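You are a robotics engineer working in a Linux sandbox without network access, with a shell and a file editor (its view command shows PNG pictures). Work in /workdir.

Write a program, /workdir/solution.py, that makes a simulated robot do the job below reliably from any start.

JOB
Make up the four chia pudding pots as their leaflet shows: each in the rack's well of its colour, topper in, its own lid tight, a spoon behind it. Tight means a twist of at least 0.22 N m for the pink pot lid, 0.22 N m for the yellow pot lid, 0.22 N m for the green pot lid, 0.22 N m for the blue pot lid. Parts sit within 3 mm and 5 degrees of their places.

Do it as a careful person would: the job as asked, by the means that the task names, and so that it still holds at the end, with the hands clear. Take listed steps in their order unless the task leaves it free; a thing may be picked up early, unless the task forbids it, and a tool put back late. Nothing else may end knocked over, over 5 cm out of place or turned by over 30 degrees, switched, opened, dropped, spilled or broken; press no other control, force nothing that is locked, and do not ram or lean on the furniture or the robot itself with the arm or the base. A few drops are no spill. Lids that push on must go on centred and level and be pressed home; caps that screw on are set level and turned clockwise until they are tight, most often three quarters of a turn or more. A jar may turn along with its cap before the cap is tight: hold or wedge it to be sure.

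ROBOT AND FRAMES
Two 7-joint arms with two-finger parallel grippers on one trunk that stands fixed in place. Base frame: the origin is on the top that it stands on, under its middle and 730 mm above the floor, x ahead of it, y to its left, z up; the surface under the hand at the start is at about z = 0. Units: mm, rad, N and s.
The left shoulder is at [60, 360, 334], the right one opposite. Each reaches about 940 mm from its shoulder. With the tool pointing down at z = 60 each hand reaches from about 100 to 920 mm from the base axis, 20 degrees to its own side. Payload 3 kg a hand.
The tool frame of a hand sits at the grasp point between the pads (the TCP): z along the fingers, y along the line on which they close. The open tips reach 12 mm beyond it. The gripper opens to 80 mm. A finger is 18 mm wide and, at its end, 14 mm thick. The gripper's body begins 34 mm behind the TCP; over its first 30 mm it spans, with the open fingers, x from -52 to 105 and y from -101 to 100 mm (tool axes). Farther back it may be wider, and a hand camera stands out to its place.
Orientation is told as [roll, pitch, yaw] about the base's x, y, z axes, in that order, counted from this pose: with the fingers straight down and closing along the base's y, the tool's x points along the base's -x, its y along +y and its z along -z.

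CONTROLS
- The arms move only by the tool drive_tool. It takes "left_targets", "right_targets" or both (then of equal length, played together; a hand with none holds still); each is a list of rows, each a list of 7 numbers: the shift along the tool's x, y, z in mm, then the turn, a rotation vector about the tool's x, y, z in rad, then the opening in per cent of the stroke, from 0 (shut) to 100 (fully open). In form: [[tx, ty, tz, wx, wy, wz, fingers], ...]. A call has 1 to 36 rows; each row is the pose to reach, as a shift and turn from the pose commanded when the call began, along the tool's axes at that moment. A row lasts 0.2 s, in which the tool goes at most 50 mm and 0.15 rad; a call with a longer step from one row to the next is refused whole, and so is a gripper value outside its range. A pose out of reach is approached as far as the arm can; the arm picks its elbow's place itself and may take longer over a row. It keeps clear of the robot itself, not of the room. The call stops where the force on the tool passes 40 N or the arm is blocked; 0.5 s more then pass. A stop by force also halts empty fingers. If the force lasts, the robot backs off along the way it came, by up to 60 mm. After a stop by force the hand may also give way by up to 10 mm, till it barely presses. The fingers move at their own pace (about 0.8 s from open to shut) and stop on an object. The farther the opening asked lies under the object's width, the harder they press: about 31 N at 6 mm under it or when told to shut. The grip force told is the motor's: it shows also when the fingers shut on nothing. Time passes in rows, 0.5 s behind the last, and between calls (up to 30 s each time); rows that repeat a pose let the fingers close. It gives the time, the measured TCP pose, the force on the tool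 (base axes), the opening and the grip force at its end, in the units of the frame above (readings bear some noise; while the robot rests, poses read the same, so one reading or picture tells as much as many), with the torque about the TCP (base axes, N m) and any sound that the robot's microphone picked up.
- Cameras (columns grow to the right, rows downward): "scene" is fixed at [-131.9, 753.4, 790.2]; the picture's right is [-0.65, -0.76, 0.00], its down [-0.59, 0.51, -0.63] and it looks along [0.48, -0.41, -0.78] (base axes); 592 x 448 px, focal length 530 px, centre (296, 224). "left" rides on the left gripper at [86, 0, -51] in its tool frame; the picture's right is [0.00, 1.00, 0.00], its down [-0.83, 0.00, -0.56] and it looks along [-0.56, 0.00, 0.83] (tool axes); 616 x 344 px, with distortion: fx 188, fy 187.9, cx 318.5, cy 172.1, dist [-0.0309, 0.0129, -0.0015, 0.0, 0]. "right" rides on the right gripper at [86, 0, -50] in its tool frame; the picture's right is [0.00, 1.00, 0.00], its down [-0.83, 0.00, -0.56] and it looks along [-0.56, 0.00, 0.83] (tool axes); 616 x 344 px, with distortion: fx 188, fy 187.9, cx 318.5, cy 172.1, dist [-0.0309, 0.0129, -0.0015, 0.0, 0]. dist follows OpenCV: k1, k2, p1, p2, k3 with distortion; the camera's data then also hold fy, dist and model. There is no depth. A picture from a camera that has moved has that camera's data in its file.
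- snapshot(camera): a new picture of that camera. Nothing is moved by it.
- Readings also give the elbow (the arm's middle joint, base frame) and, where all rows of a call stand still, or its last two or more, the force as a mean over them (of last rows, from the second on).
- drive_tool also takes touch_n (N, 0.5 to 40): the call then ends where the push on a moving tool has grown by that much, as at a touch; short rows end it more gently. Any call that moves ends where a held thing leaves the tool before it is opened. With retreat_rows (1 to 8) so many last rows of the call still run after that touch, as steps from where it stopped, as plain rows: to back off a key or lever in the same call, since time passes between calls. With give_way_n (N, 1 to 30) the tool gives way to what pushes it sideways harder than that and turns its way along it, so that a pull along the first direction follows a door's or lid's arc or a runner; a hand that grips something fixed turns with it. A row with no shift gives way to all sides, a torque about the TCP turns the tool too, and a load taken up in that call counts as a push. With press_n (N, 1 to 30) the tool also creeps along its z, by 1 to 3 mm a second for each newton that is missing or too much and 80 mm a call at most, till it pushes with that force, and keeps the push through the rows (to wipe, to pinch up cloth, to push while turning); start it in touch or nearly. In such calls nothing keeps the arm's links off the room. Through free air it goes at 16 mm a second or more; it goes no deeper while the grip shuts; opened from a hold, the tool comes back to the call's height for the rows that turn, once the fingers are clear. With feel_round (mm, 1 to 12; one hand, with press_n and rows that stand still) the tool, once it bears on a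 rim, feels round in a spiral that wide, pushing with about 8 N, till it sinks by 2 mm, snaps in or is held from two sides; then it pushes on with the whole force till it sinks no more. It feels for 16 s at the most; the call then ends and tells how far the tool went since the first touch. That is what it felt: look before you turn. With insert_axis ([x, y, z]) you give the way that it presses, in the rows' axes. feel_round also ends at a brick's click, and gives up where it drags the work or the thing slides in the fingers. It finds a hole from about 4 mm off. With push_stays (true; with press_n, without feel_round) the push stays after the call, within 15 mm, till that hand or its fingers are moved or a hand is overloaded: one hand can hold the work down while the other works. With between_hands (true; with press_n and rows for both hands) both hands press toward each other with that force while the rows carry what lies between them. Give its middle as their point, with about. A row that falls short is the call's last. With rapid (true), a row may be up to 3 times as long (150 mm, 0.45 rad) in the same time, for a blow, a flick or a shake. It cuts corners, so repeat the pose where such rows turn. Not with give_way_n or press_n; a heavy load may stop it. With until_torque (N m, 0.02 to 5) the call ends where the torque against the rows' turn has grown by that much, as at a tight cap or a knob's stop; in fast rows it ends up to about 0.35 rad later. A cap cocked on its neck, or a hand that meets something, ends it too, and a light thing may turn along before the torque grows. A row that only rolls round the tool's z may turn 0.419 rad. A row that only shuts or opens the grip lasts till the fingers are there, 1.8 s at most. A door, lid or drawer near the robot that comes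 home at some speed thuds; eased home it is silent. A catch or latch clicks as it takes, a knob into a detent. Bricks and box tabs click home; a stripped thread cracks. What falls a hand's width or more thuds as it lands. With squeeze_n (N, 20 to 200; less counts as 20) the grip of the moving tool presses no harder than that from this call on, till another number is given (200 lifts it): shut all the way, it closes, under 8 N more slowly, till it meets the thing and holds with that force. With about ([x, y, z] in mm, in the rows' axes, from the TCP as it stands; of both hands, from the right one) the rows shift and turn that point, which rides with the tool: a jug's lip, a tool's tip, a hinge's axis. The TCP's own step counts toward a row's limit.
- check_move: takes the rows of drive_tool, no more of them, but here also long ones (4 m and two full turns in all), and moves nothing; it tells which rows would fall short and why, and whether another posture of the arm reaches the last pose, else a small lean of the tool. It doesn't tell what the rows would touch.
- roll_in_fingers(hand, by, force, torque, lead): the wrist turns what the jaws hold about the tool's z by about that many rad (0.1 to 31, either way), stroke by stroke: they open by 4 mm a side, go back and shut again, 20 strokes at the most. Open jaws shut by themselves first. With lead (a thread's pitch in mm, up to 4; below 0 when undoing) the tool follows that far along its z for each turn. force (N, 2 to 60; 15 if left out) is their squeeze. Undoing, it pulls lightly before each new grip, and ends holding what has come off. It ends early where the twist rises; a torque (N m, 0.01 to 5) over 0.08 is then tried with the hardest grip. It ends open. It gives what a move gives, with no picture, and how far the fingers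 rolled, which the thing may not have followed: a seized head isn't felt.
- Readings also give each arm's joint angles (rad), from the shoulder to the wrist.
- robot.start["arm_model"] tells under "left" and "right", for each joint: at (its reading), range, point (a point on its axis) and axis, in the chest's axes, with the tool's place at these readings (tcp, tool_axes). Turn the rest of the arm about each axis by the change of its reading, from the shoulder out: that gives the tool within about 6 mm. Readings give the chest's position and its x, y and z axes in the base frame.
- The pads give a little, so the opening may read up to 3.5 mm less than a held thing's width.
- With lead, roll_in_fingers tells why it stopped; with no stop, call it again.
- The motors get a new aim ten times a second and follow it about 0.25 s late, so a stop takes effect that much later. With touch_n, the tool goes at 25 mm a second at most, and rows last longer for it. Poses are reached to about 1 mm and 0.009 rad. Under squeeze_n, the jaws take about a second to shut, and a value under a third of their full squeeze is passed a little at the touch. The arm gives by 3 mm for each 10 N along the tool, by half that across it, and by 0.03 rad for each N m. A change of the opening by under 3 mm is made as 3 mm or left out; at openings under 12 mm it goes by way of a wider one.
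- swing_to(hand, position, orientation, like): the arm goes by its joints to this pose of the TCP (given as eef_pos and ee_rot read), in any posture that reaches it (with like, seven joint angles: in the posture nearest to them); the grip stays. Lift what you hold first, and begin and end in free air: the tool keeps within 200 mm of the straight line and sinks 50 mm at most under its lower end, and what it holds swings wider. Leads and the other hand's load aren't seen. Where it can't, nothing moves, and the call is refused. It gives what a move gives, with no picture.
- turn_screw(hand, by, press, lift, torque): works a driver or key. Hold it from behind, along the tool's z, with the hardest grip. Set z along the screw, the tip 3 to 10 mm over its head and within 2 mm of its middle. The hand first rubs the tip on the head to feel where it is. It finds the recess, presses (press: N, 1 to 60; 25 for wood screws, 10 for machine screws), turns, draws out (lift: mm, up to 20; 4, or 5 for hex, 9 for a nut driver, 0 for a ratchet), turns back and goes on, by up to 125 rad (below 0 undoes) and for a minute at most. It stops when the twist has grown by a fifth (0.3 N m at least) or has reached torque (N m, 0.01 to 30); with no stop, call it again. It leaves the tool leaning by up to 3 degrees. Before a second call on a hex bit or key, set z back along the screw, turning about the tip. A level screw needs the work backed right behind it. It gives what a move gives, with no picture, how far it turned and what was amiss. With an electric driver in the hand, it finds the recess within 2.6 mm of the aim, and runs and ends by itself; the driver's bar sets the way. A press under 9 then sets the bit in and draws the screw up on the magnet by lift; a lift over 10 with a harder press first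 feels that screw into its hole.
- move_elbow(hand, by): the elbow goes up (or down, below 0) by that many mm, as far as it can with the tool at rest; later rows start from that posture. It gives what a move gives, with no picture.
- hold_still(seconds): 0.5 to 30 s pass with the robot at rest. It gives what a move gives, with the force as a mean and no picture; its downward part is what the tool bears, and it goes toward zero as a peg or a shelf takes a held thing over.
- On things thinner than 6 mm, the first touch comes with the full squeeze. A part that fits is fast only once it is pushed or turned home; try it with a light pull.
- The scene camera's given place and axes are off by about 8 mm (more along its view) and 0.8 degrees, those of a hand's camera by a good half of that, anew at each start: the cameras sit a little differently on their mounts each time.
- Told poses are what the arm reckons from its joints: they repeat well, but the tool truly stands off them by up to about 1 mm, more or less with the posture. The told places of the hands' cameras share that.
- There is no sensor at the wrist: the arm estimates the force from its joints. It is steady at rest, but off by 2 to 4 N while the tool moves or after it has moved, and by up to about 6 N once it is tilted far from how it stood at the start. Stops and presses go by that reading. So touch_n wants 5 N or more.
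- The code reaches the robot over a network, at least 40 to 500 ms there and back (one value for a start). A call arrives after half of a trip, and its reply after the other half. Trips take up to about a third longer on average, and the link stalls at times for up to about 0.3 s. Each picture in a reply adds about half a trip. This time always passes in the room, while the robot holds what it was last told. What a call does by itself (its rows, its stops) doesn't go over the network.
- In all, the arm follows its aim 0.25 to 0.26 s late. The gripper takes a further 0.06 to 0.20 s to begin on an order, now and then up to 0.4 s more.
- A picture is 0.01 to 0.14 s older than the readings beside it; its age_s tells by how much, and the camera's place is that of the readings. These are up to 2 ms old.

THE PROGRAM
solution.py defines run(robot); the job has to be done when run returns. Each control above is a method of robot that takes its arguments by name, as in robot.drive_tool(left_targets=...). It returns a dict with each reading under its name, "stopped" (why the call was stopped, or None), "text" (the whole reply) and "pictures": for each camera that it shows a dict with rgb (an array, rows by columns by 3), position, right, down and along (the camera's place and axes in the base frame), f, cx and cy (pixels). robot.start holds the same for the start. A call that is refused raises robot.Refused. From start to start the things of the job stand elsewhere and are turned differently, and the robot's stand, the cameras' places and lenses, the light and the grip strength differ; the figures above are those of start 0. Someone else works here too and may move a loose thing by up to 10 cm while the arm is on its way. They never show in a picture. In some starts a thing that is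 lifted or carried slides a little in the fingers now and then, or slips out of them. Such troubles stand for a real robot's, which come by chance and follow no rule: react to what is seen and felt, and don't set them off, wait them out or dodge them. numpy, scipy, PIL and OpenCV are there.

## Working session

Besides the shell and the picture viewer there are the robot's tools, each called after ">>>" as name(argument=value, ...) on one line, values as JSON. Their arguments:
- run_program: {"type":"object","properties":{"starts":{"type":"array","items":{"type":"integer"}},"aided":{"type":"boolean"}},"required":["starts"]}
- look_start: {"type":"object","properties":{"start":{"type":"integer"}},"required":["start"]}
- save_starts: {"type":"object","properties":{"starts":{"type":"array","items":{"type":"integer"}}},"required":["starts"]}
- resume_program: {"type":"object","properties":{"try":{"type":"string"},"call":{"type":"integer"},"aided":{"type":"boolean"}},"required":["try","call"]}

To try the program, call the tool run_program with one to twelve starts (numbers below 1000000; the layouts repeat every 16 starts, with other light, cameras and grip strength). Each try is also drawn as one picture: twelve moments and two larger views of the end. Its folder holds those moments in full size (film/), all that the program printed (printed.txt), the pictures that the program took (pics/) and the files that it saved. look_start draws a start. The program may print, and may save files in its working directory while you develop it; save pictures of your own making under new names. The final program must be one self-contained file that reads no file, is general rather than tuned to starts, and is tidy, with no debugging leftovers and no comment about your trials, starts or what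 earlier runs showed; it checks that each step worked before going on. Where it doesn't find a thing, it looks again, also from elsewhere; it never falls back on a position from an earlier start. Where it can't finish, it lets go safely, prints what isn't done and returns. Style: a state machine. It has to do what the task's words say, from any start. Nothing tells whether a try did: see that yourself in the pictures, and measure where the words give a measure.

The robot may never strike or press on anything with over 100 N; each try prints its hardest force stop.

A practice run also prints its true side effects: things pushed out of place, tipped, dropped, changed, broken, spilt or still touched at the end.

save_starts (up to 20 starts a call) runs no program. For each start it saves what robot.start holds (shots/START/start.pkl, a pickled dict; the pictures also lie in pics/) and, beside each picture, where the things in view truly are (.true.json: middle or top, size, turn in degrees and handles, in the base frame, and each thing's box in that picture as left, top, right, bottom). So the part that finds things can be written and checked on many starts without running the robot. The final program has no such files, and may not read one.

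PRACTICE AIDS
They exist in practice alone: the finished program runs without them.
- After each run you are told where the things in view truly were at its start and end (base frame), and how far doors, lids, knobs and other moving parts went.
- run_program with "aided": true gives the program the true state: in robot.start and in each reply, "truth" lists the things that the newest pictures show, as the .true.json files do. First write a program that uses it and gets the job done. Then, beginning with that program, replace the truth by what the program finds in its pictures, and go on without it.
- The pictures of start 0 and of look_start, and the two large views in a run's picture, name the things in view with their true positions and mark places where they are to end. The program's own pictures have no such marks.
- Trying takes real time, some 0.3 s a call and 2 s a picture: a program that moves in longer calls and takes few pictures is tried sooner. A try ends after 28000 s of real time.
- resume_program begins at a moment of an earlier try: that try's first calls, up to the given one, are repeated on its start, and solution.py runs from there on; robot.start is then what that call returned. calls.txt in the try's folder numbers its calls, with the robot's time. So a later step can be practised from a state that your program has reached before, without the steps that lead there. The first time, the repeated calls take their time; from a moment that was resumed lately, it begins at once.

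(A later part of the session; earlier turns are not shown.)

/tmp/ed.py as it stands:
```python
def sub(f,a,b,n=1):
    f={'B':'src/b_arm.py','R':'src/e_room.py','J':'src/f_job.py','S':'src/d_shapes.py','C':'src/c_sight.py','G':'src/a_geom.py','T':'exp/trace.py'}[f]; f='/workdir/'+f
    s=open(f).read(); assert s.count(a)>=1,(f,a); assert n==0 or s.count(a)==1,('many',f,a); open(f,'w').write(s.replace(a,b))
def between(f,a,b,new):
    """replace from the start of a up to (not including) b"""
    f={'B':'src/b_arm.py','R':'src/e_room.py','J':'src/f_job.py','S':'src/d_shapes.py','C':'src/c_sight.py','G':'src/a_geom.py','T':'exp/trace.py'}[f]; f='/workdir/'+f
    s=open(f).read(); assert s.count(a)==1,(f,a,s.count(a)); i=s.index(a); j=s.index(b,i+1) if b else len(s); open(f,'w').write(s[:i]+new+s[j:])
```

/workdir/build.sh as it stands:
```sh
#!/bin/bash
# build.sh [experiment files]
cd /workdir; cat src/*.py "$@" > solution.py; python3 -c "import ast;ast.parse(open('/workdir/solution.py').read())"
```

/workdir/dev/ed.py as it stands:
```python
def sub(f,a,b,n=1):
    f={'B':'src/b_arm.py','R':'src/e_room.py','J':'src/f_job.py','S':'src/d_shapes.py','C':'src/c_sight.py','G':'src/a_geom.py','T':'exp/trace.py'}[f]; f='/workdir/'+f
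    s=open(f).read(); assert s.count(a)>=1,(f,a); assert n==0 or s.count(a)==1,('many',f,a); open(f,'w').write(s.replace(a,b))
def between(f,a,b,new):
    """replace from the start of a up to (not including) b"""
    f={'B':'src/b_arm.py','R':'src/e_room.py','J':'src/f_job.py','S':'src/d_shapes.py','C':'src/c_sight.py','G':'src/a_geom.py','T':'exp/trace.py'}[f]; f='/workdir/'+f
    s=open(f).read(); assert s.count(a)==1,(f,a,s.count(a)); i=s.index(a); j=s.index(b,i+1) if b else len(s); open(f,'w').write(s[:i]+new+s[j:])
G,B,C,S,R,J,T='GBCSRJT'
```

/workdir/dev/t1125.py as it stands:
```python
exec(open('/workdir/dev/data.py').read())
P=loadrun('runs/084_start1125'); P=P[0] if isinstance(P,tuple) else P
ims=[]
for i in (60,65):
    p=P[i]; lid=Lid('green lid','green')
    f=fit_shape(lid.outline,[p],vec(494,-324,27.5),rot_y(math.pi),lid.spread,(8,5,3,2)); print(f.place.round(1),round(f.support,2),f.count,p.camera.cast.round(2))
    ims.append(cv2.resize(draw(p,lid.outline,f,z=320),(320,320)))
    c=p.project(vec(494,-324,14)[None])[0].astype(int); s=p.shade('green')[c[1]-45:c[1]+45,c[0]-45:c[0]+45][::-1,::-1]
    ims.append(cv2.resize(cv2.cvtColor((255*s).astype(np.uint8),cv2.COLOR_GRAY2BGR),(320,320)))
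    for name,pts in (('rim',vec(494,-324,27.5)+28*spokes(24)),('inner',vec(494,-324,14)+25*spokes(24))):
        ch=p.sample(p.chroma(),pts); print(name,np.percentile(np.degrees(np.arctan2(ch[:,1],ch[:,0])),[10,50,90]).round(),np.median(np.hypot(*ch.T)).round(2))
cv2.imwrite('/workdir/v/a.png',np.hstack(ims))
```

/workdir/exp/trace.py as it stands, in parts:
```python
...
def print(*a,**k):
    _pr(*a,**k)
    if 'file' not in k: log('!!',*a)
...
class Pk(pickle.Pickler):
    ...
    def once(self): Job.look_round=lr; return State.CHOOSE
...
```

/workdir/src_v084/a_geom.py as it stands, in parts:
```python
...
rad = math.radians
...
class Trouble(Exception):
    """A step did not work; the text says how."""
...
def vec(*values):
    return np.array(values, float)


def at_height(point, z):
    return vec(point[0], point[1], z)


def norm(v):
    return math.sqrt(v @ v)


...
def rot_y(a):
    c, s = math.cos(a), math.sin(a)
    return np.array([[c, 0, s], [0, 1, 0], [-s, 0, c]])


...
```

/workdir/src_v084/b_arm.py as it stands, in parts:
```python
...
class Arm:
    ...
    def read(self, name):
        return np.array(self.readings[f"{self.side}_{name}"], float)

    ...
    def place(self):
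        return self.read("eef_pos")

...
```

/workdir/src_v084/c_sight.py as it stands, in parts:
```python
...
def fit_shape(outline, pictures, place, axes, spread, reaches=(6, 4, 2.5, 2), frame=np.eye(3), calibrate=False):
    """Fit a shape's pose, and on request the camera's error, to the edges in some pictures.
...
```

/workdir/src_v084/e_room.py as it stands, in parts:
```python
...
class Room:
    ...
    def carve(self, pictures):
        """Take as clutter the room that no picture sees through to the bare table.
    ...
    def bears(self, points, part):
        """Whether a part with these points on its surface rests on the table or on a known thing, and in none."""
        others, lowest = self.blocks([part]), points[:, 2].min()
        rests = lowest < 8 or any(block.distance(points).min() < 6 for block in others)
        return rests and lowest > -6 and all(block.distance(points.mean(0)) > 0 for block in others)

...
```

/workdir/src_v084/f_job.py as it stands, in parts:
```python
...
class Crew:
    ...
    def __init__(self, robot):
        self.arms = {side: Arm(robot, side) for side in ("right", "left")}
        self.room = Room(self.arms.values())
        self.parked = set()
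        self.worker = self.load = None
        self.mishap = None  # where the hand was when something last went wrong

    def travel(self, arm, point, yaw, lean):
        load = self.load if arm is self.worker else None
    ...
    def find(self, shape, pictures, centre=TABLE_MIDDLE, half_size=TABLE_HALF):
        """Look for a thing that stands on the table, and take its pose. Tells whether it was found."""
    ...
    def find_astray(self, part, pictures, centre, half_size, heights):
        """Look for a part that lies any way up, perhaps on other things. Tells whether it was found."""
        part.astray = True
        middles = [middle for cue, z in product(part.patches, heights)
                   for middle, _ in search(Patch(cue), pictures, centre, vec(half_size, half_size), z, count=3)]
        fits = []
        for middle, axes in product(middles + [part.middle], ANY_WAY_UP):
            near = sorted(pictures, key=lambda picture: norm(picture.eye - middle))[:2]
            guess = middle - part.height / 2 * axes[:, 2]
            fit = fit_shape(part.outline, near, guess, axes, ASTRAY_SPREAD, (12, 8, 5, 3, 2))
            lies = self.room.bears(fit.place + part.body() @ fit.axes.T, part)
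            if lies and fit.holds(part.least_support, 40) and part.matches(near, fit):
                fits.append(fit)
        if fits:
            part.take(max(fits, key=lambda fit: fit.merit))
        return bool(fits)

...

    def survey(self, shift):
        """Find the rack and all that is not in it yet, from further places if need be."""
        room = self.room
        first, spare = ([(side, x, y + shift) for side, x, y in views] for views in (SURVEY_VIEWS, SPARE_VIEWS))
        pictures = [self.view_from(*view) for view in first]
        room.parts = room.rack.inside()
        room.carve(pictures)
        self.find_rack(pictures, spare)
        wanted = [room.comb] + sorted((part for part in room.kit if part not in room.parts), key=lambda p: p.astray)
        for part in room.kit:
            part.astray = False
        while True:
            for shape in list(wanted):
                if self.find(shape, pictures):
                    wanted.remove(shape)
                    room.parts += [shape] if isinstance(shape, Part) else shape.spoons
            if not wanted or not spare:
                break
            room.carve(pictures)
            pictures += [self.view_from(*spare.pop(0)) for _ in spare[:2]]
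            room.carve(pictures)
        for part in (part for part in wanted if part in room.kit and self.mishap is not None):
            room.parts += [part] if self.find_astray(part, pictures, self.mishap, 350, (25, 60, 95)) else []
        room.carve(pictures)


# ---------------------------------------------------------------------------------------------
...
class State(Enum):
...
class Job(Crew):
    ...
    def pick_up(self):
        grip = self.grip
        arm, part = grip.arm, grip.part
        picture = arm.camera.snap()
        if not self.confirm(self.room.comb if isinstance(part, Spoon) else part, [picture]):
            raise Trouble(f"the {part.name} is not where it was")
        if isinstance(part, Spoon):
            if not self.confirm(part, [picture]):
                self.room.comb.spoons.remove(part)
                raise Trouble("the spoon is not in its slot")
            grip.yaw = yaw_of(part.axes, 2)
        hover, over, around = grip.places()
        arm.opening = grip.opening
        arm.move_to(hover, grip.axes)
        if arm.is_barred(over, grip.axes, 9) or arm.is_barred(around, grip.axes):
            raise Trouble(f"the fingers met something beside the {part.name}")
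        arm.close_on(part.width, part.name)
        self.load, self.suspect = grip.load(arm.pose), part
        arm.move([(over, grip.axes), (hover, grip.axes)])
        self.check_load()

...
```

View /workdir/v/a.png

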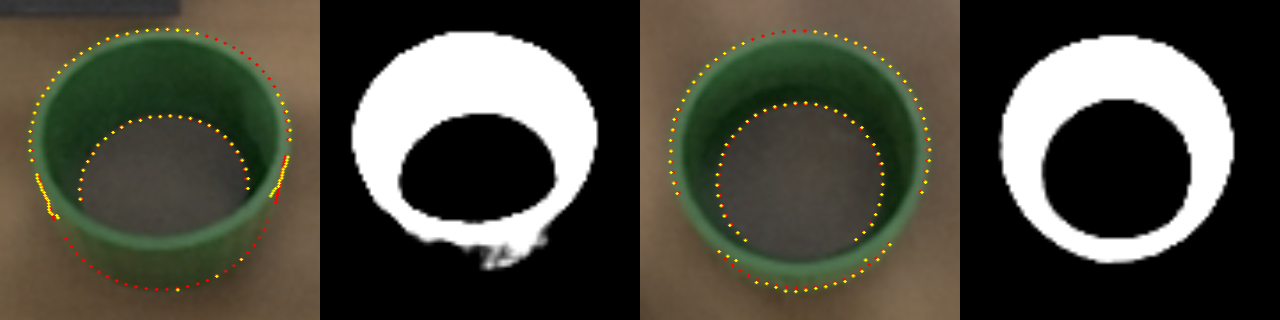

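```bash
cd /workdir; sed -n '/^class Part/,/^class Pot/p' src/d_shapes.py | sed -n '1,62p'
```

```text
class Part(Shape):
    """A thing to be put in place.

    It reads a width between the pads and is held with the fingertips so far over its foot. On the
    way down its foot is guided from the height of entry on, and comes to rest at that of its seat.
    Where it lies astray, any way up, it shows by its patches and is taken at a hold on its axis.
    From a small tilt it settles on its foot by itself.
    """
    height = width = tips = entry = seat = 0.0
    tolerance, rests, holds, settles = 5.0, (0,), (20.0, 25.0), rad(28)
    play, leeway = vec(3, 1.5, 3, 0, 0.04, 0), vec(2, 2, 4, 0.03, 0.03, 0)

    def __init__(self, name, kind):
        super().__init__(name)
        self.kind, self.patches, self.moves, self.astray = kind, [kind], 0, False

    @property
    def middle(self):
        return self.point(self.height / 2 * UP)

    @property
    def upside_down(self):
        return tilt_of(self.axes) > rad(120)

    def extent(self, tilt):
        """How far it reaches above and below its middle when it is tilted."""
        return self.height / 2 * abs(math.cos(tilt)) + self.radius * abs(math.sin(tilt))

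    def resting(self, spot, tilt, yaw):
        """Its pose when it rests over a spot, tilted toward a yaw."""
        axes = rot_z(yaw) @ rot_y(tilt)
        return spot + self.extent(tilt) * UP - self.height / 2 * axes[:, 2], axes

    def rest_on(self, seat):
        self.astray = seat.tilt > self.settles
        self.place, self.axes = self.resting(seat.place, seat.tilt * self.astray, seat.yaw or 0)

    def body(self):
        """Points on its surface, in its own frame."""
        return np.vstack([self.radius * spokes(20) + z * UP for z in np.linspace(0, self.height, 4)])

    def blocks(self):
        tilt = tilt_of(self.axes)
        corner = self.radius * abs(math.cos(tilt))
        return [Block(self.middle, self.middle[2] + self.extent(tilt), corner,
                      (self.height / 2 * math.sin(tilt), self.radius - corner), yaw_of(self.axes, 2))]

    def is_at(self, fit):
        return fit is not None and norm(fit.place - self.place) < 5 and fit.tilt < rad(5)


class Pot(Part):
```

```bash
cd /workdir; python3 - <<'E'
exec(open('/workdir/dev/ed.py').read())
sub(J,'''            lies = self.room.bears(''','''            if fit.tilt > rad(165) and fit.place[2] < part.height + 8:
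                fit = fit_shape(part.outline, near, at_height(fit.place, part.height), rot_y(math.pi), part.spread)
            lies = self.room.bears(''')
sub(J,'''        self.mishap = None  # where the hand was when something last went wrong
''','''        self.mishap = None  # where the hand was when something last went wrong
        self.misread = None  # where a close look has not borne out the last survey
''')
sub(J,'''                if self.find(shape, pictures):
                    wanted.remove(shape)
''','''                if self.find(shape, pictures) and not (shape in room.kit and self.was_misread(shape)):
                    wanted.remove(shape)
''')
sub(J,'''(25, 60, 95)) else []
        room.carve(pictures)
''','''(25, 60, 95)) else []
        room.carve(pictures)
        self.misread = None
''')
sub(J,'''    def survey(self, shift):''','''    def was_misread(self, part):
        """Whether a part seems to stand where it has just been missed: it may lie there another way up."""
        return self.misread is not None and norm((part.place - self.misread)[:2]) < 12

    def survey(self, shift):''')
sub(J,'''[picture]):
            raise Trouble(f"the {part.name} is not where it was")
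''','''[picture]):
            self.misread = None if part.astray else part.place
            raise Trouble(f"the {part.name} is not where it was")
''')
E
cat >> dev/t1125.py <<'E'
for pics in ([74,75],[76]):
    f=fit_shape(lid.outline,[P[i] for i in pics],vec(494,-326,27.5),rot_y(math.pi),lid.spread); print(pics,f.place.round(1),round(f.support,2),f.count)
E
./build.sh; python3 dev/t1125.py | tail -2; grep -n "^STATE\|^== fetch green lid" runs/084_start1125/log.txt | grep -B1 "green lid" | head -8; cat exp/n2.py res.sh
```

```text
[74, 75] [ 493.4 -323.3   27.5] 0.6 119
[76] [ 493.3 -324.1   27.5] 0.76 80
564:STATE 374
565:== fetch green lid on
--
742:STATE 510
743:== fetch green lid on
784:STATE 539
785:== fetch green lid on
879:STATE 612
_ch2=Job.choose; NCH=[0]
def _stop(self):
    NCH[0]+=1
    if NCH[0]>2: return State.END
    return _ch2(self)
Job.choose=_stop
#!/bin/bash
# res.sh rundir call [experiment files]
cd /workdir; python3 -c "
import pickle; S=pickle.load(open('$1/states.pkl','rb')); open('exp/blob.py','w').write('BLOBCALL=$2\nBLOB=%r\n'%S[$2])"; shift; shift; ./build.sh exp/trace.py exp/blob.py "$@"
```

```bash
cd /workdir; sed 's/>2/>3/' exp/n2.py > exp/n3.py; ./res.sh runs/084_start1125 510 exp/n3.py; grep -n "BLOB" exp/trace.py | cut -c1-200
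```

```text
92:    if 'BLOB' in globals(): NCALL[0]=BLOBCALL; JOB[0]=job=thaw(BLOB,Spy(robot))
```

```bash
cd /workdir; echo "Crew.misread=None" >> exp/n3.py; ./res.sh runs/084_start1125 510 exp/n3.py
```

```text
(no output)
```

>>> resume_program(try="084_start1125", call=510)

```text
start 1125: the program ran to its end; ended at 1039 s after 24 calls; force stops 2, the hardest at 40 N; side effects: none; picture: runs/085_start1125/film.png
truly, at the start (base frame, mm): white pot rack middle [323.0, 50.0, 20.0], turned -90.0 degrees; pink pudding pot middle [360.0, -259.0, 39.0], turned -105.0 degrees; strawberry topper middle [154.0, -242.0, 13.0], turned -107.0 degrees; bamboo spoon middle [467.0, 124.0, 20.0], turned 83.0 degrees; yellow pudding pot middle [494.0, 216.0, 39.0], turned -113.0 degrees; granola topper middle [186.0, 226.0, 13.0], turned -123.0 degrees; bamboo spoon middle [461.0, 79.0, 20.0], turned 83.0 degrees; green pudding pot middle [347.0, 357.0, 39.0], turned -94.0 degrees; strawberry topper middle [325.0, 285.0, 13.0], turned -90.0 degrees; bamboo spoon middle [456.0, 33.0, 20.0], turned 83.0 degrees; blue pudding pot middle [424.0, -115.0, 39.0], turned -67.0 degrees; granola topper middle [330.0, -174.0, 13.0], turned -86.0 degrees; bamboo spoon middle [450.0, -13.0, 20.0], turned 83.0 degrees; pink pot lid middle [233.0, 368.0, 14.0], turned -80.0 degrees; yellow pot lid middle [219.0, -96.0, 14.0], turned -97.0 degrees; green pot lid middle [552.0, -267.0, 14.0], turned -115.0 degrees
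truly, at the end (base frame, mm): white pot rack middle [324.0, 52.0, 20.0], turned -90.0 degrees; pink pudding pot middle [310.0, 181.0, 45.0], turned 111.0 degrees; strawberry topper middle [308.0, 10.0, 84.0], turned -167.0 degrees; bamboo spoon middle [467.0, 124.0, 20.0], turned 83.0 degrees; yellow pudding pot middle [309.0, 96.0, 45.0], turned -174.0 degrees; granola topper middle [308.0, -77.0, 84.0], turned -20.0 degrees; bamboo spoon middle [461.0, 79.0, 20.0], turned 83.0 degrees; green pudding pot middle [308.0, 9.0, 45.0], turned 94.0 degrees; strawberry topper middle [310.0, 180.0, 84.0], turned -161.0 degrees; bamboo spoon middle [456.0, 33.0, 20.0], turned 83.0 degrees; blue pudding pot middle [308.0, -77.0, 45.0], turned 69.0 degrees; granola topper middle [309.0, 96.0, 84.0], turned 164.0 degrees; bamboo spoon middle [450.0, -13.0, 20.0], turned 83.0 degrees; pink pot lid middle [310.0, 181.0, 86.0], turned 49.0 degrees; yellow pot lid middle [309.0, 96.0, 86.0], turned 107.0 degrees; green pot lid middle [494.0, -324.0, 14.0], turned 24.0 degrees
green lid on: the green lid is not where it was
green lid on: the green lid is not where it was
green lid on: the green lid is not where it was
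```

```bash
cd /workdir; sed -n '88,104p' exp/trace.py | cut -c1-170; grep "^==" runs/085_start1125/log.txt | tr '\n' ';' | cut -c1-400
```

```text
    def once(self): Job.look_round=lr; return State.CHOOSE
    Job.look_round=once
    return job
def run(robot):
    if 'BLOB' in globals(): NCALL[0]=BLOBCALL; JOB[0]=job=thaw(BLOB,Spy(robot))
    else: JOB[0]=job=Job(Spy(robot))
    try: (globals().get('experiment') or Job.run)(job)
    except Exception: log(traceback.format_exc()); print(traceback.format_exc()[-600:])
    finally:
        pickle.dump(STATES,open('states.pkl','wb')); pickle.dump(SAVED,open('saved.pkl','wb')); pickle.dump(FITS,open('fits.pkl','wb'))
        pickle.dump(dict(rack=(job.room.rack.place,job.room.rack.axes),clutter=job.room.clutter.astype(np.float16),cams={s:(a.camera.error,a.camera.cast) for s,a in job.a
== fetch green lid on;== release green lid on;== check green lid on;== fetch green lid on;== release green lid on;== check green lid on;== fetch green lid on;== release green lid on;== check green lid on;
```

```bash
cd /workdir; python3 - <<'E'
exec(open('/workdir/dev/ed.py').read())
sub(T,'''    def once(self): Job.look_round=lr; return State.CHOOSE
''','''    def once(self,first=[1]): return State.CHOOSE if first and first.pop() else lr(self)
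''')
E
./res.sh runs/084_start1125 510 exp/n3.py
```

```text
(no output)
```

>>> resume_program(try="084_start1125", call=510)

```text
start 1125: the program ran to its end; ended at 1309 s after 151 calls; force stops 0; side effects: none; picture: runs/086_start1125/film.png
truly, at the start (base frame, mm): white pot rack middle [323.0, 50.0, 20.0], turned -90.0 degrees; pink pudding pot middle [360.0, -259.0, 39.0], turned -105.0 degrees; strawberry topper middle [154.0, -242.0, 13.0], turned -107.0 degrees; bamboo spoon middle [467.0, 124.0, 20.0], turned 83.0 degrees; yellow pudding pot middle [494.0, 216.0, 39.0], turned -113.0 degrees; granola topper middle [186.0, 226.0, 13.0], turned -123.0 degrees; bamboo spoon middle [461.0, 79.0, 20.0], turned 83.0 degrees; green pudding pot middle [347.0, 357.0, 39.0], turned -94.0 degrees; strawberry topper middle [325.0, 285.0, 13.0], turned -90.0 degrees; bamboo spoon middle [456.0, 33.0, 20.0], turned 83.0 degrees; blue pudding pot middle [424.0, -115.0, 39.0], turned -67.0 degrees; granola topper middle [330.0, -174.0, 13.0], turned -86.0 degrees; bamboo spoon middle [450.0, -13.0, 20.0], turned 83.0 degrees; pink pot lid middle [233.0, 368.0, 14.0], turned -80.0 degrees; yellow pot lid middle [219.0, -96.0, 14.0], turned -97.0 degrees; green pot lid middle [552.0, -267.0, 14.0], turned -115.0 degrees
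truly, at the end (base frame, mm): white pot rack middle [325.0, 51.0, 20.0], turned -90.0 degrees; pink pudding pot middle [310.0, 179.0, 45.0], turned 111.0 degrees; strawberry topper middle [309.0, 8.0, 84.0], turned 81.0 degrees; bamboo spoon middle [467.0, 124.0, 20.0], turned 83.0 degrees; yellow pudding pot middle [310.0, 95.0, 45.0], turned -174.0 degrees; granola topper middle [309.0, -79.0, 84.0], turned -21.0 degrees; bamboo spoon middle [461.0, 79.0, 20.0], turned 83.0 degrees; green pudding pot middle [310.0, 8.0, 45.0], turned -19.0 degrees; strawberry topper middle [310.0, 179.0, 84.0], turned -161.0 degrees; bamboo spoon middle [456.0, 33.0, 20.0], turned 83.0 degrees; blue pudding pot middle [309.0, -79.0, 45.0], turned 68.0 degrees; granola topper middle [310.0, 94.0, 84.0], turned 164.0 degrees; bamboo spoon middle [450.0, -13.0, 20.0], turned 83.0 degrees; pink pot lid middle [310.0, 179.0, 86.0], turned 49.0 degrees; yellow pot lid middle [310.0, 95.0, 86.0], turned 108.0 degrees; green pot lid middle [310.0, 8.0, 86.0], turned 50.0 degrees
green lid on: the green lid is not where it was
```

```bash
cd /workdir; cp -r src src_v086; cat exp/inj.py | cut -c1-190; grep -h -A0 "STOP.*held thing" runs/0[5-8]*_start*/log.txt | grep -o "^#[0-9]* [lr][0-9]* t[0-9]* \[[^]]*\]" | awk '{gsub(/[][]/," "); printf "%s:%s ", $2,$6}'
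```

```text
KINDS=(Pot,Topper,Lid)
def experiment(job):
    rng=np.random.default_rng(int(abs(job.arms['left'].place[0]*1000+job.arms['right'].robot.start['pictures']['scene']['position'][0]*777)))
    colour=COLOURS[rng.integers(4)]; log('COLOUR',colour)
    for s in job.steps:
        if s.colour!=colour or s.stage>2 or s.state is State.TIGHTEN: s.tries=MOST_TRIES
    done=set(); aim=Job.aim
    Job.make_room=lambda self: State.CHOOSE
    Job.inspect=lambda self: State.FINISH
    def new(self,doubt):
        part=self.load.part; arm=self.grip.arm
        if type(part) in KINDS and type(part) not in done:
            done.add(type(part))
            way=self.way_to_seat(arm,self.load,self.room.seat_for(part,self.step.colour))[1]
            k=rng.integers(1,max(2,int(len(way)*.8))); arm.move(way[:k+1])
            yaw,lean=yaw_and_lean(arm.axes); p=at_height(arm.place,max(arm.place[2],170))
            for d in rng.permutation([-.9,-.7,.7,.9]):
                a=attitude(yaw,lean+d)
                if self.room.cost(arm,[p],a,80,[part])<30: arm.move_to(p,a); break
            log('DROP',part.name,arm.place,round(math.degrees(d)))
            arm.set_opening(80); arm.stay(5); arm.set_opening(0); arm.move_to(arm.place,attitude(yaw,lean))
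            self.check_load()
        return aim(self,doubt)
    Job.aim=new
    job.run()
    log('RESULT',[(s.text,s.done) for s in job.steps if s.colour==colour and s.stage<3 and s.state is State.FETCH])
r4:139. r4:121. l4:112.3 l4:138.3 r4:138.5 l4:157.1 l17:127.7 r17:136. r13:140.5 l4:113.1 l4:157.1 l4:110.5 l4:121.2 r13:137.5 l36:295.6 r4:156.8 l4:112.4 l4:145.3 r4:145.7 r4:158. r4:113. l4:156.7 
```

```bash
cd /workdir; sed 's/k=rng.integers(1,max(2,int(len(way)\*.8)))/k=rng.integers(0,3)/; s/max(arm.place\[2\],170)/max(arm.place[2],140)/; s/\[-.9,-.7,.7,.9\]/[-.9,-.7,-.4,.4,.7,.9]/' exp/inj.py > exp/inj2.py; diff exp/inj.py exp/inj2.py | grep -c "^>"; ./build.sh exp/trace.py exp/inj2.py
```

```text
3
```

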